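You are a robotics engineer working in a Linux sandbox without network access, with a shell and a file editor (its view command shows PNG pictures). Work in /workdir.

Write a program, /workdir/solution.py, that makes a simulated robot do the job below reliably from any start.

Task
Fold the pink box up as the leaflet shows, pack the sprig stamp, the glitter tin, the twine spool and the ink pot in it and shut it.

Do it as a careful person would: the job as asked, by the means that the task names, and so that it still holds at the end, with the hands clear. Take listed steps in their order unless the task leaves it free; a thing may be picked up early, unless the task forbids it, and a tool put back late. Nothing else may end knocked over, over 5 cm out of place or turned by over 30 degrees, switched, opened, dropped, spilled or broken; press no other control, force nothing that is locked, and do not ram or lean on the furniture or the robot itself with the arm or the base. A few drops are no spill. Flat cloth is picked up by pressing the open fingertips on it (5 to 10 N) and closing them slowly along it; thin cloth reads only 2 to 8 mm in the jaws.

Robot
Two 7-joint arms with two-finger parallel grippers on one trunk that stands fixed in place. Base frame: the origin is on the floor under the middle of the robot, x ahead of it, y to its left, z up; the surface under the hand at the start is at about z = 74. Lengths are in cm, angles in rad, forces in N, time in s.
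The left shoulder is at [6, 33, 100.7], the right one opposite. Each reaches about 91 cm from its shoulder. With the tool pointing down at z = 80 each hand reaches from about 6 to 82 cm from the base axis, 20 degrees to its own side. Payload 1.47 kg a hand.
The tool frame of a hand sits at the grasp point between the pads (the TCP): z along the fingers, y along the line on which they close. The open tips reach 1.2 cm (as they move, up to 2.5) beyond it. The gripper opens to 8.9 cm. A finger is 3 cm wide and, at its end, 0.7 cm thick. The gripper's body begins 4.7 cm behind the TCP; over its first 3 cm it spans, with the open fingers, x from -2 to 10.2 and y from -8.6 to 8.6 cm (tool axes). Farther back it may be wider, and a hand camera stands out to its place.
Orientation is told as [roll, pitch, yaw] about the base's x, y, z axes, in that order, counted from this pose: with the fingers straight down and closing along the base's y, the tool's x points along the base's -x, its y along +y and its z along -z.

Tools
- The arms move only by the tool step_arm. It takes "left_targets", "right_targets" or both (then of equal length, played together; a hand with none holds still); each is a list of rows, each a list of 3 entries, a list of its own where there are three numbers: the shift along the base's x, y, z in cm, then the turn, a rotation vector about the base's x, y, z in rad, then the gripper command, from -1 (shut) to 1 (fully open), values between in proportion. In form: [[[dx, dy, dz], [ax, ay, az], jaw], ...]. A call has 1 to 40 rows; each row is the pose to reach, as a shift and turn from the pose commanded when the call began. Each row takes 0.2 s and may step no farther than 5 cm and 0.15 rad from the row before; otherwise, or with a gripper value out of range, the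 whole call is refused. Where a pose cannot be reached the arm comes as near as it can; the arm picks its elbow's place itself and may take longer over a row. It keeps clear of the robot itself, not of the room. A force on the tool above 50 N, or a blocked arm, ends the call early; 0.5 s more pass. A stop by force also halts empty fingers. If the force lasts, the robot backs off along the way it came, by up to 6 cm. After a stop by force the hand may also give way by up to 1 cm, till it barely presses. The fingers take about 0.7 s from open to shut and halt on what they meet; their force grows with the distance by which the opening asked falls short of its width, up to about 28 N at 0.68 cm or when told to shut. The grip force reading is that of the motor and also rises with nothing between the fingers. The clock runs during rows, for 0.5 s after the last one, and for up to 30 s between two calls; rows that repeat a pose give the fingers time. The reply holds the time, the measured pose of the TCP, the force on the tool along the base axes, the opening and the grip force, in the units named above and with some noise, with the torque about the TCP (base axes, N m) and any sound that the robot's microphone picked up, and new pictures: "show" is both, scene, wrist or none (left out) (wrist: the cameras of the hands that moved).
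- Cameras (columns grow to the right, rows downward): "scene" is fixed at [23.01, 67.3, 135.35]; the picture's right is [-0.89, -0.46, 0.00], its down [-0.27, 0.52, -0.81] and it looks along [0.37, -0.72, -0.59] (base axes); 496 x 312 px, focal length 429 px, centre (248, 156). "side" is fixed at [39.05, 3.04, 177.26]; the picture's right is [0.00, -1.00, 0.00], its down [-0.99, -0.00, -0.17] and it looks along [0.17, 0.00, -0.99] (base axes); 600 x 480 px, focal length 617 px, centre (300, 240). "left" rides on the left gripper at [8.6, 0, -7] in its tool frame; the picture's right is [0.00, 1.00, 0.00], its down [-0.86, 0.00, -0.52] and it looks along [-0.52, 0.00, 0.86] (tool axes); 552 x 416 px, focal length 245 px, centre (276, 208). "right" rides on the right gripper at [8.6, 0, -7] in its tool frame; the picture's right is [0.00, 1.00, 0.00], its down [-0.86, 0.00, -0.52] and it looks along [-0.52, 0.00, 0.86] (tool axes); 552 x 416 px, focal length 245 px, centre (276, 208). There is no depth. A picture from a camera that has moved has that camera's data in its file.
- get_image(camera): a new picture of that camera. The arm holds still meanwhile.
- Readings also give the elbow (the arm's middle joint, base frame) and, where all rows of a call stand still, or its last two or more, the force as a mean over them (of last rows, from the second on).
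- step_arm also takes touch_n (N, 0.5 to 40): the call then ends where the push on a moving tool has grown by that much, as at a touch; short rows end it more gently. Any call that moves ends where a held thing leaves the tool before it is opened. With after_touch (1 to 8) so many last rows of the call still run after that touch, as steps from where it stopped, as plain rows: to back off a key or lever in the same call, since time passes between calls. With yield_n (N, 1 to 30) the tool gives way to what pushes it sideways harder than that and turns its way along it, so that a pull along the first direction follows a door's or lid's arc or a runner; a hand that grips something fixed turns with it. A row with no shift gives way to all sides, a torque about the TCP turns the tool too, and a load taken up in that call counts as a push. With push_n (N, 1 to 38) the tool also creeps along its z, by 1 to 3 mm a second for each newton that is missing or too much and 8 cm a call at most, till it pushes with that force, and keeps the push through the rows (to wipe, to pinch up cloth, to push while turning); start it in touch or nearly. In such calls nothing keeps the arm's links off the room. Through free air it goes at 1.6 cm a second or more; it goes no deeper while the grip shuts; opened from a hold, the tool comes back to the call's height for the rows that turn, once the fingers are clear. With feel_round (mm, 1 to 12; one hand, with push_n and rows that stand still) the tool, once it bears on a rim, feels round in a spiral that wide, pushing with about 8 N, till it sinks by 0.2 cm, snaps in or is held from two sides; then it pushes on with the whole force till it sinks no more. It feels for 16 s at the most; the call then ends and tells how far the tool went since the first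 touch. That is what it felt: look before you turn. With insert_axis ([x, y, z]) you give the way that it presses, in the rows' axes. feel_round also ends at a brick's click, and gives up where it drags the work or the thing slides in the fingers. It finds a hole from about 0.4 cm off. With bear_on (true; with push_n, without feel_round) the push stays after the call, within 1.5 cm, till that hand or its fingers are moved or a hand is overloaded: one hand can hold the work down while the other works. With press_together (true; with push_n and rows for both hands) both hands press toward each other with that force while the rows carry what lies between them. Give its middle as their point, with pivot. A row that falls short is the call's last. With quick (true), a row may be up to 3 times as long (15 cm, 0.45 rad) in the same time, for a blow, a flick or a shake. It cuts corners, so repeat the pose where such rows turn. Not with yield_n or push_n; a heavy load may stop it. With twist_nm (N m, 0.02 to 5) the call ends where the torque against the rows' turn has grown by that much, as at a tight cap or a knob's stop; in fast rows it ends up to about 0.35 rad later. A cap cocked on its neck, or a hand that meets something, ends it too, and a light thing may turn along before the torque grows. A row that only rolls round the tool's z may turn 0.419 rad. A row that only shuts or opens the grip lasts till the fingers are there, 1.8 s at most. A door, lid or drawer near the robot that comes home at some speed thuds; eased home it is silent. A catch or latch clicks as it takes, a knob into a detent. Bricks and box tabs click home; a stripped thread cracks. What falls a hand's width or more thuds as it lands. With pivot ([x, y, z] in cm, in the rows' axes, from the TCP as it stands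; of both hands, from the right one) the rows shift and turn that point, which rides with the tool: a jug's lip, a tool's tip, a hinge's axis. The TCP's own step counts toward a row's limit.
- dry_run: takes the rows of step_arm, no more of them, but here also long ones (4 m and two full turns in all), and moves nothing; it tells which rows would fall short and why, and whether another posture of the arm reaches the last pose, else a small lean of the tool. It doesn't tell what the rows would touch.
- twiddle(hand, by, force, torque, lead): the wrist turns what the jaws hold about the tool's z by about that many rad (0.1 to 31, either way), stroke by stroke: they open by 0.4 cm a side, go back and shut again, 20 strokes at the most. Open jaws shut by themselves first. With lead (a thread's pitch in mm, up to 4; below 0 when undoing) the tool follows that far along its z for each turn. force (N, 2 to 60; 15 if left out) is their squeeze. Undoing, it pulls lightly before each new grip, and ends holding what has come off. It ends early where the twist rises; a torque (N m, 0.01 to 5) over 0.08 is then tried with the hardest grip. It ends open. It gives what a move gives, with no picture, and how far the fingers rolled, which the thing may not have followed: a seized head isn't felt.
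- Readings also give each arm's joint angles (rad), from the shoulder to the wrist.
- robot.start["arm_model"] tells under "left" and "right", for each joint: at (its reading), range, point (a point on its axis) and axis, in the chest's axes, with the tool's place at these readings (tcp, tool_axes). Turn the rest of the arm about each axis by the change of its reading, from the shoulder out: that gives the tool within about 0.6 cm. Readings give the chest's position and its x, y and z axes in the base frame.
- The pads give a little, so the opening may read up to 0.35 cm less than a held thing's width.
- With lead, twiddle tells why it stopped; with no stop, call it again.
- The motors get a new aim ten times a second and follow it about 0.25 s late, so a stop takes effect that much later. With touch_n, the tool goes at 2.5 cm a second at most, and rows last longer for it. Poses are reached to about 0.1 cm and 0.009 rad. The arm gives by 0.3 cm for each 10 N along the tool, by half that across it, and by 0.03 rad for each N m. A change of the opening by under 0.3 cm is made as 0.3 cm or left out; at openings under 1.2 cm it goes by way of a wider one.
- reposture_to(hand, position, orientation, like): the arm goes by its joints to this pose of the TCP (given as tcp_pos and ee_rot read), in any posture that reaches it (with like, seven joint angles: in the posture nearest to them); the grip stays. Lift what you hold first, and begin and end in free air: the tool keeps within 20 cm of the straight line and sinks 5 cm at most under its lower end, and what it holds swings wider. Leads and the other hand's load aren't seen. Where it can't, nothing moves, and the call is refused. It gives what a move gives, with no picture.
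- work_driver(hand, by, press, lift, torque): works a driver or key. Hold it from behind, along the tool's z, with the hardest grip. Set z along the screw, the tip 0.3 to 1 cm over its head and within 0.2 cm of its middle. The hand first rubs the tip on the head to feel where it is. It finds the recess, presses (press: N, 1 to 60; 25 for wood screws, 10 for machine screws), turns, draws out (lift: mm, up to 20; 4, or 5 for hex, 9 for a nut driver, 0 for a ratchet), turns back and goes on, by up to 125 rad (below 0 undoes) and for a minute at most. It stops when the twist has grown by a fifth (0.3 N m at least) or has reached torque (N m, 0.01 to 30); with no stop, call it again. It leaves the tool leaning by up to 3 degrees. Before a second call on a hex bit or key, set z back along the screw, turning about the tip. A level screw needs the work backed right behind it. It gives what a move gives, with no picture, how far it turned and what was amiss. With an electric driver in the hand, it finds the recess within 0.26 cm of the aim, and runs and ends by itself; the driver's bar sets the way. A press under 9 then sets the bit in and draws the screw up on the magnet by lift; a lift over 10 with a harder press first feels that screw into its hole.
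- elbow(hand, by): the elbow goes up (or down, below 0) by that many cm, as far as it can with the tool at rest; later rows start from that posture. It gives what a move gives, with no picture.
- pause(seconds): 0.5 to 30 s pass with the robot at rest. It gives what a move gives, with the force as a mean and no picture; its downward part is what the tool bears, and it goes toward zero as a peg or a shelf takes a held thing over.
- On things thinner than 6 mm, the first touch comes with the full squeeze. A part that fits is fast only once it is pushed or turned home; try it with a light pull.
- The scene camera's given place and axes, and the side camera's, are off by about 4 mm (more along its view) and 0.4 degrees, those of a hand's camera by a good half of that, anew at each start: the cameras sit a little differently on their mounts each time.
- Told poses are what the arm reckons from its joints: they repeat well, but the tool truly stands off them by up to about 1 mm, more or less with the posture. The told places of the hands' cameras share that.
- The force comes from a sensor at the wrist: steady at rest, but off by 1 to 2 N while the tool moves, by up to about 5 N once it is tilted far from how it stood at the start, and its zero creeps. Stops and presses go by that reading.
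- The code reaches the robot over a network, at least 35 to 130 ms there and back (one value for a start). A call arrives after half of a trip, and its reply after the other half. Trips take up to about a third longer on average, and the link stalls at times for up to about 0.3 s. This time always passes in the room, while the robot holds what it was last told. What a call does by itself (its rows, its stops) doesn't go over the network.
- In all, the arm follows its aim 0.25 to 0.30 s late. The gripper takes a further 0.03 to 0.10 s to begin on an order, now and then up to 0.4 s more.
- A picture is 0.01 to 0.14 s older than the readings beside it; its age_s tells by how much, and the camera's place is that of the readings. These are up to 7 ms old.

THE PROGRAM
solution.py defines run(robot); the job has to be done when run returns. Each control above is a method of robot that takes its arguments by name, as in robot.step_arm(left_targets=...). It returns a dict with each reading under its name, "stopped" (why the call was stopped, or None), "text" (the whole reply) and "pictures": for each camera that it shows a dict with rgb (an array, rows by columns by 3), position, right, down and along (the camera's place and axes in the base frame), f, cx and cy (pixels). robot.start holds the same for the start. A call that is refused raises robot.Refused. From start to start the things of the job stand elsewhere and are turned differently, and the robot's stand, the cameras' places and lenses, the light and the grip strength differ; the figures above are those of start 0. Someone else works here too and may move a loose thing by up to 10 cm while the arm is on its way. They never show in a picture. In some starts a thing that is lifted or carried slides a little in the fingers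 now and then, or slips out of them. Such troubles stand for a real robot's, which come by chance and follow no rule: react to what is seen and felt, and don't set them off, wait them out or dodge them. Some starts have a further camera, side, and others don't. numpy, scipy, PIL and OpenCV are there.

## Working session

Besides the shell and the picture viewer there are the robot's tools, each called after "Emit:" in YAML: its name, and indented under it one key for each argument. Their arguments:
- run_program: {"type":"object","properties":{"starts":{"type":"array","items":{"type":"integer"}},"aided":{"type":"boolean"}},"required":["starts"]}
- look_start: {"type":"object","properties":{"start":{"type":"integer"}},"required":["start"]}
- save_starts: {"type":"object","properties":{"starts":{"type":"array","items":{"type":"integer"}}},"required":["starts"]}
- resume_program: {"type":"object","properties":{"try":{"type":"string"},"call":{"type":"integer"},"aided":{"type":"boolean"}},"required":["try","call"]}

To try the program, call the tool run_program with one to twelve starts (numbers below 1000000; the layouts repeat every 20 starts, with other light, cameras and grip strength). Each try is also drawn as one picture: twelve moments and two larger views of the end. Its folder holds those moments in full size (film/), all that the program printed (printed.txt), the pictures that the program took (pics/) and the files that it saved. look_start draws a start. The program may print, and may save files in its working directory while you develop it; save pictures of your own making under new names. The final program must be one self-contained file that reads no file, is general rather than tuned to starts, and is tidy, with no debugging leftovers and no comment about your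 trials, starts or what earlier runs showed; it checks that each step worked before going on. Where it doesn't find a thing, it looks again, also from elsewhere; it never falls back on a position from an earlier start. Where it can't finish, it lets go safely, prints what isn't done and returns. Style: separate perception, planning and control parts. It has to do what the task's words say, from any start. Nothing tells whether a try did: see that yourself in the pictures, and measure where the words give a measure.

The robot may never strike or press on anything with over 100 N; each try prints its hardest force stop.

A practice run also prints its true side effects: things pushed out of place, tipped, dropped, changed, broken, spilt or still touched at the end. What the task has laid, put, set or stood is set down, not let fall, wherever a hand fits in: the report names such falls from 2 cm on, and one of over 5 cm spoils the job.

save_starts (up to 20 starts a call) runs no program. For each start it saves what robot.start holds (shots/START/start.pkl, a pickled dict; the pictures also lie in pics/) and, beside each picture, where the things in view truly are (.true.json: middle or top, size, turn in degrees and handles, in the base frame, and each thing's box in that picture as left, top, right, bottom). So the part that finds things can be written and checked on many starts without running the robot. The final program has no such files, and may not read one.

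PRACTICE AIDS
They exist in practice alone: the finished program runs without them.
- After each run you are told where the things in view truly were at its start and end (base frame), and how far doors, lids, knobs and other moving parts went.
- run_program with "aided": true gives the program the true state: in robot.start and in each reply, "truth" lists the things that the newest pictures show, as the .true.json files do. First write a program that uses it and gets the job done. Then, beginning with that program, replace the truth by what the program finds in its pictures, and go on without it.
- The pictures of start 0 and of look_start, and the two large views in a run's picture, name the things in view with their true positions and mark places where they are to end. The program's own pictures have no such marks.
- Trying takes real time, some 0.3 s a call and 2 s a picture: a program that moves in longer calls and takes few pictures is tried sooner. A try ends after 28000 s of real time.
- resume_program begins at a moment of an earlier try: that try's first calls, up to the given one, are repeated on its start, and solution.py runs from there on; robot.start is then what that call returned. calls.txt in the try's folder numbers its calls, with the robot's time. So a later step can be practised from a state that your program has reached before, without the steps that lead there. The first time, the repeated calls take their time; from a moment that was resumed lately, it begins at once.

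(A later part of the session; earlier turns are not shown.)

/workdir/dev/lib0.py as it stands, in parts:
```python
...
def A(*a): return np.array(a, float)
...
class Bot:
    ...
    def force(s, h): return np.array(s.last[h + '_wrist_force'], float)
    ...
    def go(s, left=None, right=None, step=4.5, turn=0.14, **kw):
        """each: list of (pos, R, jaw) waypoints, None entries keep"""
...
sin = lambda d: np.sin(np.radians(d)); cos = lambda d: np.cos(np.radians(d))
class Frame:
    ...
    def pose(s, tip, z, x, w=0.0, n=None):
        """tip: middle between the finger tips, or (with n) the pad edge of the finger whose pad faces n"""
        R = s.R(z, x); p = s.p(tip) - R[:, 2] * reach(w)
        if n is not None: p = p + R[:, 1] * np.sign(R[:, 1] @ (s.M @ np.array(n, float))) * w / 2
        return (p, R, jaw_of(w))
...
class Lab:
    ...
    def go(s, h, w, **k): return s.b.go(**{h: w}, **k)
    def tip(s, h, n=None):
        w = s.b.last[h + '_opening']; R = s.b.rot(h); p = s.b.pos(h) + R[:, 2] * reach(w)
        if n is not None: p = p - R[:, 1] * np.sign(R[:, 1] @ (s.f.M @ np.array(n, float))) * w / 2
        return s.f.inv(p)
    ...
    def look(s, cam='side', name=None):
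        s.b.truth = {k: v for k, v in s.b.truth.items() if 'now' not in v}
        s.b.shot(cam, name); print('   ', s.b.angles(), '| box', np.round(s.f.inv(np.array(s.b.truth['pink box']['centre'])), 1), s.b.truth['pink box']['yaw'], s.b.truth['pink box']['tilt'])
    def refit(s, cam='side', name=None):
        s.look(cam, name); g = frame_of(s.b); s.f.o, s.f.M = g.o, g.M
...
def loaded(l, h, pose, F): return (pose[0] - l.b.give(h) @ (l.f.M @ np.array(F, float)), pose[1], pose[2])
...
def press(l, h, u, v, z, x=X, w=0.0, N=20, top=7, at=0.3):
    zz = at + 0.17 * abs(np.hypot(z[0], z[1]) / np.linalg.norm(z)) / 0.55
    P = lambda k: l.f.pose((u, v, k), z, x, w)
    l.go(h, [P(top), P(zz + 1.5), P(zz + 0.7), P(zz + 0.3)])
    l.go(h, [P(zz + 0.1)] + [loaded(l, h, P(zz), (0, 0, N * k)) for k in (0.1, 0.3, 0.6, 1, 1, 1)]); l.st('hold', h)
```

View /workdir/v/m.png

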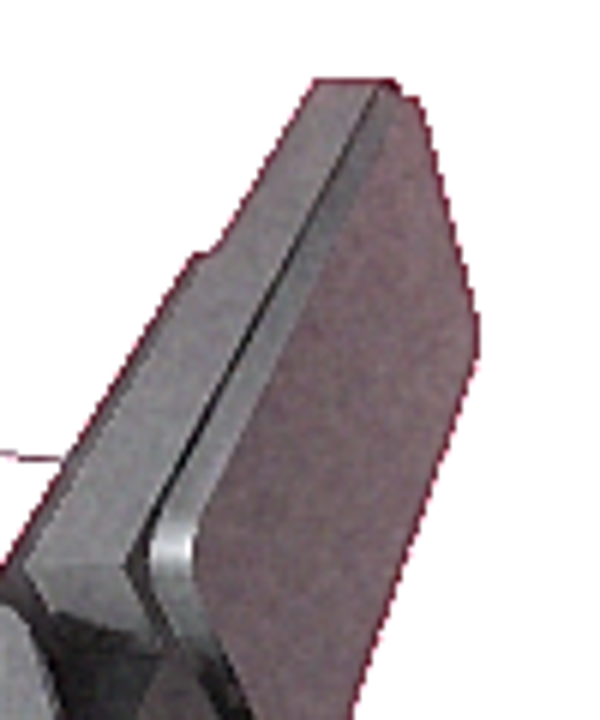

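```bash
cd /workdir; echo ------; cat dev/lib0.py; echo ------; cat dev/e6.py; ls runs dev
```

```text
------
import numpy as np, json, pickle
from scipy.spatial.transform import Rotation as Rot
from PIL import Image
np.set_printoptions(precision=2, suppress=True, linewidth=160)
R0 = np.diag([-1.0, 1.0, -1.0])
def rot_of(rpy): return Rot.from_euler('xyz', rpy).as_matrix() @ R0
def rpy_of(R): return Rot.from_matrix(R @ R0).as_euler('xyz')
def rv(v): return Rot.from_rotvec(v).as_matrix()
def A(*a): return np.array(a, float)
def jaw_of(w): return float(np.clip(w / 8.9 * 2 - 1, -1, 1))
def fk(m, q):
    R = np.eye(3); t = np.zeros(3); P = []; Z = []
    for p, a, q0, qi in zip(m['point'], m['axis'], m['at'], q):
        p = R @ p + t; a = R @ a; a /= np.linalg.norm(a); P.append(p); Z.append(a)
        r = rv(a * (qi - q0)); R = r @ R; t = r @ (t - p) + p
    tcp = R @ m['tcp'] + t; P = np.array(P); Z = np.array(Z)
    return tcp + [0, 0, 100.7], R @ np.array(m['tool_axes']).T, np.vstack([np.cross(Z, tcp - P).T, Z.T])
class Bot:
    def give(s, h):
        J = fk(s.model[h], s.last[h + '_joint angles'])[2][:3, :4]
        return J @ np.diag(0.01 / A(1250, 1200, 750, 810)) @ J.T + 0.025 * np.eye(3)
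    def __init__(s, robot):
        s.model = robot.start.get('arm_model') or pickle.load(open('/workdir/shots/1/start.pkl', 'rb'))['arm_model']
        s.r = robot; s.last = robot.start; s.cmd = {}; s.n = 0; s.truth = {}
        for h in ('left', 'right'):
            s.cmd[h] = [s.pos(h), s.rot(h), jaw_of(s.last[h + '_opening'] + 0.02)]
            if s.last[h + '_opening'] < 0.2: s.cmd[h][2] = -1.0
        s.note(s.last)
    def note(s, rep):
        if 'left_tcp_pos' in rep: s.last = rep
        for t in rep.get('truth', []) or []: s.truth[t['name']] = t
        return rep
    def pos(s, h): return np.array(s.last[h + '_tcp_pos'], float)
    def rot(s, h): return rot_of(s.last[h + '_ee_rot'])
    def force(s, h): return np.array(s.last[h + '_wrist_force'], float)
    def sync(s, h): s.cmd[h][:2] = [s.pos(h), s.rot(h)]
    def go(s, left=None, right=None, step=4.5, turn=0.14, **kw):
        """each: list of (pos, R, jaw) waypoints, None entries keep"""
        W = {h: w for h, w in (('left', left), ('right', right)) if w is not None}
        W = {h: ([w] if isinstance(w, tuple) else w) for h, w in W.items()}
        n = max(len(w) for w in W.values())
        cur = {h: list(s.cmd[h]) for h in W}; rows = {h: [] for h in W}
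        for i in range(n):
            nxt = {}; k = 1
            for h, w in W.items():
                t = w[min(i, len(w) - 1)]
                nxt[h] = [c if v is None else v for v, c in zip(t, cur[h])]
                k = max(k, int(np.ceil(np.linalg.norm(nxt[h][0] - cur[h][0]) / step - 1e-6)), int(np.ceil(Rot.from_matrix(nxt[h][1] @ cur[h][1].T).magnitude() / turn - 1e-6)))
            for h in W:
                v = Rot.from_matrix(nxt[h][1] @ cur[h][1].T).as_rotvec()
                for j in range(1, k + 1):
                    rows[h].append([cur[h][0] + (nxt[h][0] - cur[h][0]) * j / k, rv(v * j / k) @ cur[h][1], nxt[h][2]])
            cur = nxt
        N = len(next(iter(rows.values())))
        for a in range(0, N, 40):
            args = dict(kw)
            if a + 40 < N: args.pop('show', None)
            for h in W:
                p0, r0, _ = s.cmd[h]
                args[h + '_targets'] = [[(p - p0).tolist(), Rot.from_matrix(r @ r0.T).as_rotvec().tolist(), float(j)] for p, r, j in rows[h][a:a + 40]]
            rep = s.note(s.r.step_arm(**args))
            for h in W:
                s.cmd[h] = list(rows[h][a:a + 40][-1])
                if not rep['stopped']:
                    with open('log.jsonl', 'a') as fh: fh.write(json.dumps(dict(h=h, cp=s.cmd[h][0].tolist(), cr=s.cmd[h][1].tolist(), p=s.pos(h).tolist(), r=s.rot(h).tolist(), f=rep[h + '_wrist_force'], m=rep[h + '_moment'], q=rep[h + '_joint angles'], w=rep[h + '_opening'], jaw=s.cmd[h][2])) + '\n')
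                if rep['stopped'] or 'push_n' in kw or np.linalg.norm(s.pos(h) - s.cmd[h][0]) > 1.5: 
                    if not rep['stopped'] and 'push_n' not in kw: print('  short', h, s.pos(h), s.cmd[h][0], extra(rep))
                    s.sync(h)
            if rep['stopped']:
                
                if 'as much as was asked' not in rep['stopped']: print('  stopped:', rep['stopped'][:200])
                break
        return rep
    def shot(s, cam, name=None):
        rep = s.note(s.r.get_image(camera=cam)); p = rep['pictures'][cam]
        if name: pickle.dump((p, s.last if 'left_tcp_pos' in s.last else None), open(name + '.pkl', 'wb')); Image.fromarray(np.asarray(p['rgb'], np.uint8)).save(name + '.png')
        return p
    def angles(s):
        return ' '.join(f"{n[9:].replace('right ','R').replace('left ','L').replace(' ','_')}={t['now']:.0f}" for n, t in s.truth.items() if 'now' in t and n.startswith('pink box') and abs(t['now']) > 0.6)
    def box(s):
        t = s.truth['pink box']; return np.array(t['centre']), np.radians(t['yaw'])
def extra(rep):
    keys = ('time_s', 'left_', 'right_', 'chest', 'truth', 'left joints allow', 'right joints allow')
    return ' | '.join(l for l in rep['text'].split('\n') if not l.startswith(keys) and 'as much as was asked' not in l)[:300]
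def reach(w): return 1.2 + np.sqrt(5.5 ** 2 - (w / 2 - 0.9) ** 2) - 4.204
def unit(v): v = np.array(v, float); return v / np.linalg.norm(v)
sin = lambda d: np.sin(np.radians(d)); cos = lambda d: np.cos(np.radians(d))
class Frame:
    def __init__(s, c, yaw):
        s.o = A(c[0], c[1], 74.0); ev = A(-np.sin(yaw), np.cos(yaw), 0); eu = A(ev[1], -ev[0], 0)
        if eu[0] < 0: eu = -eu
        s.M = np.stack([eu, ev, A(0, 0, 1)], 1)
        s.F, s.L = ('left', 'right') if ev[1] < 0 else ('right', 'left')
    def p(s, q): return s.o + s.M @ np.array(q, float)
    def inv(s, p): return s.M.T @ (p - s.o)
    def R(s, z, x):
        z = unit(s.M @ np.array(z, float)); x = s.M @ np.array(x, float); x = unit(x - z * (x @ z))
        return np.stack([x, np.cross(z, x), z], 1)
    def pose(s, tip, z, x, w=0.0, n=None):
        """tip: middle between the finger tips, or (with n) the pad edge of the finger whose pad faces n"""
        R = s.R(z, x); p = s.p(tip) - R[:, 2] * reach(w)
        if n is not None: p = p + R[:, 1] * np.sign(R[:, 1] @ (s.M @ np.array(n, float))) * w / 2
        return (p, R, jaw_of(w))
PIV = {'back wall': (0, 8.17), 'front wall': (0, -8.15), 'right side': (8.65, 0), 'left side': (-8.65, 0)}
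FLAT = {'lid': (0, 12.67), 'lid flap': (0, 27.97), 'left lid wing': (-8.2, 20.35), 'right lid wing': (8.2, 20.35), 'wall top': (0, -12.64), 'inner wall': (0, -13.33),
        'left back ear': (-10.98, 7.82), 'right back ear': (10.98, 7.82), 'left front ear': (-10.98, -7.82), 'right front ear': (10.98, -7.82)}
def frame_of(b):
    c, yaw = b.box(); P, Q = [(0, 0)], [c[:2]]
    for n, q in {**PIV, **FLAT}.items():
        t = b.truth.get('pink box ' + n)
        if t and t['pivot'][2] < 74.25: P.append(q); Q.append(t['pivot'][:2])
    P, Q = np.array(P, float), np.array(Q, float)
    if len(P) >= 3:
        a, d = P - P.mean(0), Q - Q.mean(0); y = np.arctan2((a[:, 0] * d[:, 1] - a[:, 1] * d[:, 0]).sum(), (a * d).sum())
        yaw = yaw + np.clip((y - yaw + np.pi) % (2 * np.pi) - np.pi, -0.009, 0.009)
        c = Q.mean(0) - np.array([[np.cos(yaw), -np.sin(yaw)], [np.sin(yaw), np.cos(yaw)]]) @ P.mean(0)
    return Frame(c, yaw)

X = (-1, 0, 0); DN = (0, 0, -1)
class Lab:
    def __init__(s, robot, fr=None):
        s.b = Bot(robot); s.f = fr or frame_of(s.b); s.F, s.L = s.f.F, s.f.L; s.r = robot
    def go(s, h, w, **k): return s.b.go(**{h: w}, **k)
    def tip(s, h, n=None):
        w = s.b.last[h + '_opening']; R = s.b.rot(h); p = s.b.pos(h) + R[:, 2] * reach(w)
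        if n is not None: p = p - R[:, 1] * np.sign(R[:, 1] @ (s.f.M @ np.array(n, float))) * w / 2
        return s.f.inv(p)
    def st(s, t, h, n=None):
        o = s.L if h == s.F else s.F
        print(t, 'tip', s.tip(h, n), 'f', np.round(s.f.M.T @ s.b.force(h), 1), 'other', np.round(s.f.M.T @ s.b.force(o), 1), extra(s.b.last))
    def wait(s, t=0.5): s.b.note(s.r.pause(seconds=t))
    def look(s, cam='side', name=None):
        s.b.truth = {k: v for k, v in s.b.truth.items() if 'now' not in v}
        s.b.shot(cam, name); print('   ', s.b.angles(), '| box', np.round(s.f.inv(np.array(s.b.truth['pink box']['centre'])), 1), s.b.truth['pink box']['yaw'], s.b.truth['pink box']['tilt'])
    def refit(s, cam='side', name=None):
        s.look(cam, name); g = frame_of(s.b); s.f.o, s.f.M = g.o, g.M
    def shift(s, h, d, n=2, **k): return s.go(h, [(s.b.cmd[h][0] + s.f.M @ np.array(d, float), None, None)] * n, **k)
    def hold(s, h, u, v, z, x=X, w=0.0, press=0.3):
        s.go(h, [s.f.pose((u, v, 7), z, x, w), s.f.pose((u, v, 1.3), z, x, w)])
        s.go(h, s.f.pose((u, v, -1), z, x, w), touch_n=4, step=0.3); s.shift(h, (0, 0, -press), 3); s.st('hold', h)

def loaded(l, h, pose, F): return (pose[0] - l.b.give(h) @ (l.f.M @ np.array(F, float)), pose[1], pose[2])
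class Flap:
    """hinge point (u, v), outward direction, length; camera side x"""
    def __init__(s, l, h, H, o, L, x, w=8.89, tilt=3.5):
        s.l, s.h, s.L, s.x, s.w = l, h, L, x, w; s.H = A(H[0], H[1], 0); s.o = A(o[0], o[1], 0)
        s.z = -s.o * sin(tilt) - A(0, 0, cos(tilt))
    def P(s, d, z, fo=0, fz=0):
        p = s.l.f.pose(s.H + s.o * d + A(0, 0, z), s.z, s.x, s.w, -s.o)
        return loaded(s.l, s.h, p, s.o * fo + A(0, 0, fz)) if fo or fz else p
    def arc(s, th, r, dz=0, N=0): return s.P(r * cos(th) + 0.15 * sin(th), 0.1 + r * sin(th) - dz, N * cos(th), N * sin(th))
    def path(s, th, h=1.0): return s.arc(th, s.L, min(h, s.L * sin(th))) if th <= 90 else s.arc(th, s.L - h)
    def st(s, t):
        l = s.l; q = l.tip(s.h, -s.o) - s.H; F = l.f.M.T @ l.b.force(s.h); o = l.L if s.h == l.F else l.F
        print(t, f'd {q @ s.o:.2f} z {q[2]:.2f} r {np.hypot(q @ s.o, q[2] - 0.1):.2f} fo {F @ s.o:.1f} fz {F[2]:.1f} hold', np.round(l.f.M.T @ l.b.force(o), 1), extra(l.b.last))
    def fo(s): return (s.l.f.M.T @ s.l.b.force(s.h)) @ s.o
    def come(s, z=9): s.l.go(s.h, [s.P(s.L + 0.9, z), s.P(s.L + 0.9, 1.5), s.P(s.L + 0.9, 0.7), s.P(s.L + 0.9, 0.35)])
    def lift(s, N=6, top=35):
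        go = lambda w, **k: s.l.go(s.h, w, **k)
        go([s.P(s.L + 0.8, 0.15), s.P(s.L + 0.7, 0.05, 0, 1), s.P(s.L + 0.3, 0.05, 1, 1), s.P(s.L, 0.05, 1, 1), s.P(s.L, 0.05, N / 2, 1)] + [s.P(s.L, 0.05, N + 1, 1)] * 3); s.st('edge')
        e = 0
        while s.fo() < N and e < 0.8: e += max(0.1, (N + 1 - s.fo()) * 0.06); go([s.P(s.L - e, 0.05, N + 1, 1)] * 3); s.st('edge')
        go([s.arc(th, s.L - e, 0, N) for th in (1, 3, 6, 10, 15, 20, 25, 30, 35, 40) if th < top] + [s.arc(top, s.L - e, 0, N)] * 2); s.st('lifted')
        return s.fo() > 0.8
    def drop(s, top=35): s.l.go(s.h, [s.P(s.L + 0.7, s.L * sin(top)), s.P(s.L + 0.7, 0.8), s.P(s.L + 0.7, 0.3)])
    def fold(s, T, start=10): s.l.go(s.h, [s.path(th) for th in range(start, T, 10)] + [s.path(T)] * 3); s.st(f'fold {T}')
    def back(s, T, to=40): s.l.go(s.h, [s.path(th) for th in range(T, to - 1, -10)])
def press(l, h, u, v, z, x=X, w=0.0, N=20, top=7, at=0.3):
    zz = at + 0.17 * abs(np.hypot(z[0], z[1]) / np.linalg.norm(z)) / 0.55
    P = lambda k: l.f.pose((u, v, k), z, x, w)
    l.go(h, [P(top), P(zz + 1.5), P(zz + 0.7), P(zz + 0.3)])
    l.go(h, [P(zz + 0.1)] + [loaded(l, h, P(zz), (0, 0, N * k)) for k in (0.1, 0.3, 0.6, 1, 1, 1)]); l.st('hold', h)
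------
def run(robot):
    l = Lab(robot, Frame(A(0, 0), np.pi)); b, f, go = l.b, l.f, l.go; h = 'left'
    f.M = np.eye(3)
    for name, z, w, n, off in (('pad', A(sin(5), 0, -cos(5)), 8.89, (1, 0, 0), 0), ('outer', A(0, 0, -1), 0.0, None, 0.7)):
        P = lambda x, k, F=(0, 0, 0): loaded(l, h, f.pose((x - off, 32, k), z, (0, -1, 0), w, n), F)
        go(h, [P(33, 8), P(33, 1), P(33, 0), P(33, -0.5)])
        go(h, P(38, -0.5), touch_n=4, step=0.3); x0 = l.tip(h, n)[0] + off; print(name, 'edge', x0)
        for k in ((-0.5, -0.35, -0.25, -0.15, -0.1, -0.05, 0.0) if n else (-2.5, -1.5, -0.8, -0.4, -0.2, -0.1, 0)):
            go(h, [P(x0 - 1.2, k)] * 2 + [P(x0 - 0.6, k), P(x0 - 0.2, k)] + [P(x0 + 0.05, k, (-3, 0, 0))] * 3)
            a = l.tip(h, n), b.force(h)
            go(h, [P(x0 + 0.05, k + 0.15, (-3, 0, 0))] * 3)
            print(k, a[0][[0, 2]] - [x0 - off, 0], a[1][[0, 2]], ' up:', l.tip(h, n)[[0, 2]] - [x0 - off, 0], b.force(h)[[0, 2]])
        go(h, [P(x0 - 1.5, 0), P(x0 - 1.5, 8)])
dev:
e1.py
e2.py
e3.py
e4.py
e5.py
e6.py
fitc.py
geo.py
kin.py
lib0.py
mont.py

runs:
002_start1
003_start1
004_start1
005_start1
006_start1
007_start1
008_start1
009_start1
010_start1
011_start1
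012_start1
013_start1
```

View /workdir/start0/pics/000_side.png

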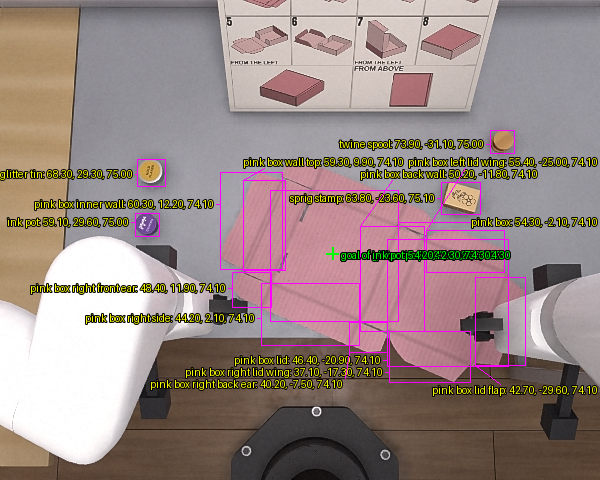

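View /workdir/start0/pics/000_scene.png

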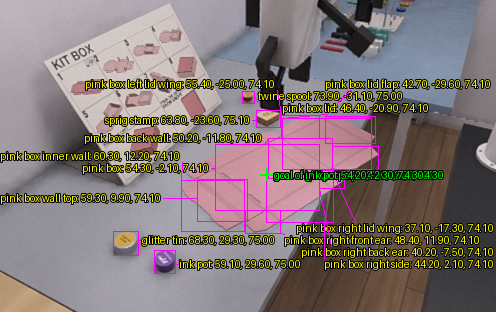

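Emit:
run_program:
  starts: [1]
  aided: true

```text
start 1: the program ran to its end; ended at 60 s after 34 calls; force stops 4, the hardest at 95 N; side effects: none; picture: runs/014_start1/film.png
truly, at the start (base frame, cm): pink box middle [50.2, 6.5, 74.1], turned 174.0 degrees; sprig stamp middle [46.7, -33.4, 75.1], turned 28.0 degrees; pink box inside top [50.2, 6.4, 74.3], turned 174.0 degrees; glitter tin middle [70.8, 35.1, 75.0], turned -50.0 degrees; twine spool middle [65.7, -11.8, 75.0], turned -30.0 degrees; ink pot middle [83.6, 27.0, 75.0], turned -155.0 degrees; pink box left lid wing middle [57.9, -15.0, 74.1], turned to 0.0 degrees (shut 90.0, open 0.0); pink box lid flap middle [47.1, -23.1, 74.1], turned to 0.0 degrees (shut 90.0, open 0.0); pink box lid middle [48.1, -13.7, 74.1], turned to 0.0 degrees (shut 90.0, open 0.0); pink box right front ear middle [40.5, 18.3, 74.1], turned to -0.0 degrees (shut 90.0, open 0.0); pink box inner wall middle [51.9, 22.0, 74.1], turned to 0.0 degrees (shut 90.0, open 0.0); pink box left back ear middle [60.0, -4.9, 74.1], turned to 0.0 degrees (shut 90.0, open 0.0); pink box wall top middle [51.6, 19.5, 74.1], turned to -0.0 degrees (shut 90.0, open 0.0); pink box front wall middle [51.3, 16.9, 74.1], turned to -0.0 degrees (shut 90.0, open 0.0); pink box back wall middle [49.1, -3.8, 74.1], turned to -0.0 degrees (shut 90.0, open 0.0); pink box right lid wing middle [38.2, -12.9, 74.1], turned to 0.0 degrees (shut 90.0, open 0.0)
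truly, at the end (base frame, cm): pink box middle [50.2, 6.5, 74.1], turned 174.0 degrees; sprig stamp middle [46.7, -33.4, 75.1], turned 28.0 degrees; pink box inside top [50.2, 6.4, 74.3], turned 174.0 degrees; glitter tin middle [70.8, 35.1, 75.0], turned -50.0 degrees; twine spool middle [65.7, -11.8, 75.0], turned -30.0 degrees; ink pot middle [83.6, 27.0, 75.0], turned -155.0 degrees; pink box right front ear middle [40.5, 18.3, 74.1], turned to -0.0 degrees (shut 90.0, open 0.0); pink box inner wall middle [51.9, 22.0, 74.1], turned to 0.0 degrees (shut 90.0, open 0.0); pink box wall top middle [51.6, 19.5, 74.1], turned to -0.0 degrees (shut 90.0, open 0.0); pink box left lid wing middle [57.9, -15.0, 74.1], turned to 0.0 degrees (shut 90.0, open 0.0); pink box front wall middle [51.3, 16.9, 74.1], turned to -0.0 degrees (shut 90.0, open 0.0); pink box lid flap middle [47.1, -23.1, 74.1], turned to 0.0 degrees (shut 90.0, open 0.0); pink box right side middle [39.4, 7.7, 74.1], turned to 0.0 degrees (shut 90.0, open 0.0); pink box lid middle [48.1, -13.7, 74.1], turned to 0.0 degrees (shut 90.0, open 0.0); pink box left back ear middle [60.0, -4.9, 74.1], turned to 0.0 degrees (shut 90.0, open 0.0); pink box back wall middle [49.1, -3.8, 74.1], turned to -0.0 degrees (shut 90.0, open 0.0)
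truly, parts that move: pink box left lid wing turns from 90 (shut) to 0 (open) degrees: 0 at the start, 0 to 0 on the way, 0 at the end; pink box lid flap turns from 90 (shut) to 0 (open) degrees: 0 at the start, 0 to 0 on the way, 0 at the end; pink box lid turns from 90 (shut) to 0 (open) degrees: 0 at the start, 0 to 0 on the way, 0 at the end; pink box right front ear turns from 90 (shut) to 0 (open) degrees: -0 at the start, -0 to -0 on the way, -0 at the end; pink box inner wall turns from 90 (shut) to 0 (open) degrees: 0 at the start, 0 to 0 on the way, 0 at the end; pink box left back ear turns from 90 (shut) to 0 (open) degrees: 0 at the start, 0 to 0 on the way, 0 at the end; pink box wall top turns from 90 (shut) to 0 (open) degrees: -0 at the start, -0 to -0 on the way, -0 at the end; pink box front wall turns from 90 (shut) to 0 (open) degrees: -0 at the start, -0 to -0 on the way, -0 at the end
pad edge 35.34687020519201
-0.5 [-0.02 -0.53] [-3.7  1.6]  up: [-0.01 -0.44] [-3.7 -3. ]
-0.35 [-0.03 -0.33] [-5.   3.5]  up: [-0.01 -0.27] [-3.2 -1.3]
-0.25 [-0.01 -0.22] [-4.7  3.2]  up: [-0.01 -0.17] [-3.2 -1.5]
-0.15 [ 0.01 -0.08] [-3.9  4.1]  up: [0.24 0.08] [-0.1  0.2]
-0.1 [ 0.05 -0.05] [-3.8  4.2]  up: [0.25 0.1 ] [0.1 0.2]
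-0.05 [ 0.11 -0.  ] [-2.9  3.5]  up: [0.19 0.17] [0.  0.2]
0.0 [0.27 0.06] [ 0.  -0.1]  up: [0.26 0.12] [ 0.2 -0.1]
outer edge 35.36000098653694
  stopped: stopped in row 2 (left hand): the force on the tool passed its limit at 95 N (the readings are from after the stop); the commanded pose is now the measured one
  stopped: stopped in row 2 (left hand): the force on the tool passed its limit at 66 N (the readings are from after the stop); the commanded pose is now the measured one
-2.5 [-0.16 -0.75] [-1.1  3.1]  up: [-0.04 -0.76] [-2.6  4.5]
  stopped: stopped in row 5 (left hand): the force on the tool passed its limit at 64 N (the readings are from after the stop); the commanded pose is now the measured one
  stopped: stopped in row 3 (left hand): the force on the tool passed its limit at 58 N (the readings are from after the stop); the commanded pose is now the measured one
-1.5 [-0.03 -0.76] [-4.1  5.7]  up: [-0.03 -0.75] [-4.7  6.1]
-0.8 [-0.64 -0.92] [-15.9   7.2]  up: [-0.64 -0.91] [-13.4   1.6]
-0.4 [ 0.07 -0.47] [-3.4 -1.1]  up: [ 0.02 -0.38] [-2.7 -1.4]
-0.2 [ 0.06 -0.26] [-3.4 -0.8]  up: [ 0.05 -0.21] [-3.9 -1.9]
-0.1 [ 0.13 -0.11] [-4.  2.]  up: [0.33 0.11] [0.  0.1]
0 [0.31 0.09] [0. 0.]  up: [0.3  0.16] [0.1 0.2]
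```

```bash
cd /workdir; cat dev/e4.py; echo -----; cat dev/e5.py; for r in 009 010 011 012; do echo == $r; cut -c1-170 runs/${r}_start1/printed.txt | head -30; done
```

```text
def run(robot):
    l = Lab(robot); b, f, F, L, go = l.b, l.f, l.F, l.L, l.go
    pickle.dump(robot.start['arm_model'], open('model.pkl', 'wb'))
    for (u, v, z, x) in ((0, -23, DN, X), (8, -22, (0, sin(35), -cos(35)), X), (-6, -22, DN, (0, 1, 0))):
        P = f.pose((u, v, 0), z, x)
        go(F, [f.pose((u, v, 6), z, x)] + [f.pose((u, v, 1), z, x)] * 3)
        for d in ((0, 0, -0.3), (0, 0, -0.6), (0, 0, -1.0), (0.4, 0, -1), (0, 0, -1), (-0.4, 0, -1), (0, 0, -1), (0, 0.4, -1), (0, 0, -1), (0, -0.4, -1), (0, 0, -1), (0, 0, -0.5), (0, 0, 0.5)):
            go(F, [(P[0] + A(*d), P[1], -1)] * 3)
            if u == 0: print(d, b.pos(F) - P[0], b.force(F), b.last[F + '_moment'])
        go(F, f.pose((u, v, 6), z, x))
-----
def ear_pose(l, h, sgn, v, th, x, e=3.0, d=4.35, w=8.89, lean=0, roll=0, N=0):
    """pad edge on the outer edge of the ear of side sgn, which stands at th degrees"""
    dd = A(sgn * cos(th), 0, sin(th)); ee = A(-sgn * sin(th), 0, cos(th))
    tip = A(sgn * 8.65, v, 0.15) + dd * d + ee * e
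    z = A(-sgn * sin(roll), -np.sign(v) * sin(lean), -cos(roll) * cos(lean))
    p = l.f.pose(tip, z, x, w, (-sgn, 0, 0))
    return loaded(l, h, p, dd * N) if N else p
def run(robot):
    l = Lab(robot); b, f, F, L, go = l.b, l.f, l.F, l.L, l.go
    s = Flap(l, F, (0, -8.15), (0, -1), 9.4, X)
    s.come()
    press(l, L, 0, 3, (0, -sin(30), -cos(30)), N=15)
    l.refit()
    s.lift(4, 25); l.look(); s.drop(25); l.look()
    l.shift(L, (0, 0, 6)); l.shift(F, (0, 0, 8))
    press(l, F, 0, -5, (0, sin(35), -cos(35)), N=15, top=9)
    s = Flap(l, L, (-11.9, 7.82), (0, 1), 5.15, X)
    s.come(); l.refit()
    if not s.lift(3): return
    s.drop(); s.fold(165); s.back(165, 60); l.look()
    go(L, s.P(4, 9))
    E = lambda th, **k: ear_pose(l, L, -1, 7.82, th, (0, -1, 0), **k)
    go(L, [E(0, d=5.3, e=9), E(0, d=5.3)])
    for T, t, S in ((90, 0, 0), (90, 10, 30), (90, 30, 30), (90, 60, 30)):
        go(L, [E(th, N=2) for th in range(S, T, 10)] + [E(T, N=3)] * 3); l.st('up', L, (1, 0, 0))
        if t == 0: l.look(L, 'd1')
        while t > 0: l.wait(min(t, 30)); t -= 30; l.st('held', L, (1, 0, 0))
        go(L, [E(th, d=4.5) for th in range(T, 29, -10)]); l.look(L)
== 009
hold tip [4.04 6.78 0.42] f [-3.9  3.4 20.4] other [0.3 0.1 0.2] 
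edge d 4.23 z 0.06 r 4.23 fo 1.6 fz 3.0 hold 19.9 
lifted d 3.45 z 2.52 r 4.22 fo 0.1 fz 0.2 hold 20.0 
    Rside=1 | box [ 0.3 -0.2  0.1] 174.0 0
    Rside=1 | box [ 0.3 -0.2  0.1] 174.0 0
fold 90 d 0.19 z 3.58 r 3.49 fo -0.0 fz 0.2 hold 20.0 
    Rside=1 | box [ 0.3 -0.2  0.1] 174.0 0
fold 90 d 0.16 z 3.59 r 3.50 fo -0.0 fz 0.1 hold 19.5 
held d 0.16 z 3.59 r 3.50 fo 0.1 fz 0.1 hold 19.3 
    Rside=1 | box [ 0.4 -0.3  0.1] 174.0 0
fold 90 d 0.18 z 3.63 r 3.54 fo -0.0 fz -0.2 hold 19.0 
held d 0.19 z 3.64 r 3.55 fo -0.1 fz 0.0 hold 18.6 
    Rside=1 | box [ 0.4 -0.3  0.1] 174.0 0
fold 90 d 0.15 z 3.62 r 3.53 fo -0.1 fz 0.1 hold 18.9 
held d 0.15 z 3.63 r 3.54 fo -0.3 fz -0.1 hold 18.7 
held d 0.15 z 3.62 r 3.53 fo -0.4 fz 0.0 hold 18.5 
    Rside=1 | box [ 0.5 -0.4  0.1] 174.0 0
fold 90 d 0.17 z 3.59 r 3.50 fo -0.5 fz 0.0 hold 18.5 
held d 0.17 z 3.60 r 3.51 fo -0.3 fz 0.0 hold 18.5 
held d 0.17 z 3.60 r 3.51 fo -0.4 fz 0.1 hold 18.5 
held d 0.17 z 3.60 r 3.51 fo -0.4 fz 0.1 hold 18.4 
held d 0.17 z 3.60 r 3.51 fo -0.2 fz 0.3 hold 18.3 
    Rside=1 | box [ 0.5 -0.4  0.1] 174.0 0
    Rside=1 | box [ 0.5 -0.4  0.1] 174.0 0
== 010
hold tip [4.1  6.81 0.4 ] f [-4.   4.7 20.8] other [0.4 0.2 0.2] 
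     | box [ 0.1 -0.2  0.1] 174.0 0
edge d 4.44 z 0.08 r 4.44 fo 3.6 fz 3.8 hold 20.2 
edge d 4.38 z 0.08 r 4.38 fo 5.3 fz 4.8 hold 19.9 
lifted d 3.42 z 2.45 r 4.15 fo -0.2 fz 0.1 hold 19.5 
== 011
  stopped: stopped in row 3 (left hand): the force on the tool passed its limit at 50 N (the readings are from after the stop); the commanded pose is now the measured one
(0, 0, -0.3) [-0.   -0.07  0.03] [ 0.5 -0.1  0.8] [0.04, 0.03, 0.0]
(0, 0, -0.6) [-0.01 -0.08  0.03] [-5.6  0.3 14.7] [0.02, 0.25, 0.03]
(0, 0, -1.0) [-0.01 -0.09  0.02] [-10.    1.2  24.7] [0.05, 0.31, 0.04]
(0.4, 0, -1) [-0.   -0.09  0.02] [-19.7   2.9  31.7] [0.06, 0.24, 0.05]
(0, 0, -1) [-0.   -0.09  0.02] [-10.1   1.4  24.8] [0.06, 0.31, 0.03]
(-0.4, 0, -1) [-0.01 -0.08  0.03] [-1.2  0.3 20.4] [0.05, 0.37, 0.0]
(0, 0, -1) [-0.   -0.09  0.02] [-10.9   1.9  27.2] [0.05, 0.32, 0.02]
(0, 0.4, -1) [-0.   -0.06  0.02] [-8.  -3.4 23.4] [-0.05, 0.33, 0.15]
(0, 0, -1) [-0.   -0.09  0.02] [-9.9  1.7 24.7] [0.04, 0.29, -0.01]
(0, -0.4, -1) [-0.02 -0.09  0.03] [-9.8  6.3 25.3] [0.19, 0.25, -0.09]
(0, 0, -1) [-0.01 -0.05  0.03] [-10.    2.2  25. ] [0.07, 0.26, 0.02]
(0, 0, -0.5) [-0.01 -0.04  0.03] [-5.9  0.9 15.2] [0.05, 0.17, 0.01]
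(0, 0, 0.5) [-0.01  0.03  0.42] [ 0.1 -0.1  0.1] [0.02, 0.01, 0.0]
  stopped: stopped in row 3 (left hand): the force on the tool passed its limit at 50 N (the readings are from after the stop); the commanded pose is now the measured one
  stopped: stopped in row 3 (left hand): the force on the tool passed its limit at 54 N (the readings are from after the stop); the commanded pose is now the measured one
== 012
hold tip [4.02 7.04 0.41] f [ 0.8 -1.6 17.4] other [0.1 0.2 0.1] 
     | box [-0.   0.1  0.1] 174.0 0
edge d 4.42 z 0.11 r 4.42 fo 3.6 fz 0.1 hold [ 1.  -1.3 17.3] 
edge d 4.29 z 0.09 r 4.29 fo 5.7 fz 0.3 hold [ 1.3 -1.2 17.1] 
edge d 4.26 z 0.08 r 4.26 fo 5.9 fz 1.1 hold [ 1.4 -1.4 17. ] 
edge d 4.22 z 0.08 r 4.22 fo 6.8 fz 1.6 hold [ 1.6 -0.9 17.1] 
lifted d 3.21 z 2.45 r 3.98 fo -0.1 fz 0.1 hold [ 1.7 -0.8 17.1] 
```

```bash
cd /workdir
cat > dev/e7.py <<'E'
def run(robot):
    l = Lab(robot); b, f, F, L, go = l.b, l.f, l.F, l.L, l.go
    press(l, L, 0, 4, (0, -sin(30), -cos(30)), N=15)
    l.refit()
    H, o, Ln = A(0, -8.15, 0), A(0, -1, 0), 9.35
    def P(d, z, fo=0, fz=0):
        p = f.pose(H + o * d + A(0, 0, z + z0), zt, X, 8.89, -o)
        return loaded(l, F, p, o * fo + A(0, 0, fz))
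    arc = lambda th, r, N: P(r * cos(th) + 0.15 * sin(th), r * sin(th), N * cos(th), N * sin(th))
    for phi, tau in ((0, 2.5), (10, 2.5), (20, 2), (30, 0), (45, 0), (30, 10), (45, 15)):
        zt = A(-sin(phi), 0, -cos(phi) * cos(tau)) - o * cos(phi) * sin(tau); z0 = 1.5 * sin(phi)
        go(F, [P(Ln + 1.5, 4), P(Ln + 1.5, 1), P(Ln + 1.5, 0.5)])
        go(F, P(Ln + 1.5, -0.8), touch_n=4, step=0.2); z0 = l.tip(F, -o)[2]
        print('phi', phi, 'tau', tau, 'z0 %.2f' % z0, b.force(F))
        for N in (3, 7):
            go(F, [P(Ln + 1.2, 0.2), P(Ln + 0.6, 0.1), P(Ln + 0.4, 0, 0, 1), P(Ln + 0.1, 0, 1, 1), P(Ln, 0, N / 2, 1)] + [P(Ln, 0, N, 1)] * 3)
            q = l.tip(F, -o) - H; fo = (f.M.T @ b.force(F)) @ o; r = q @ o + (0 if fo > 1 else -0.15)
            print('  N', N, 'edge d %.2f z %.2f' % (q @ o, q[2] - z0), np.round(f.M.T @ b.force(F), 1), end=' ')
            go(F, [arc(th, r, N) for th in (0.5, 1.5, 3, 6, 9, 12, 12, 12)])
            print('up', np.round(f.M.T @ b.force(F), 1), end=''); l.look()
            go(F, [arc(th, r, N) for th in (9, 6, 3, 1)] + [P(Ln + 1.2, 0.3)])
        go(F, P(Ln + 1.5, 4))
E
cat dev/lib0.py dev/e7.py > solution.py
```

```text
(no output)
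```

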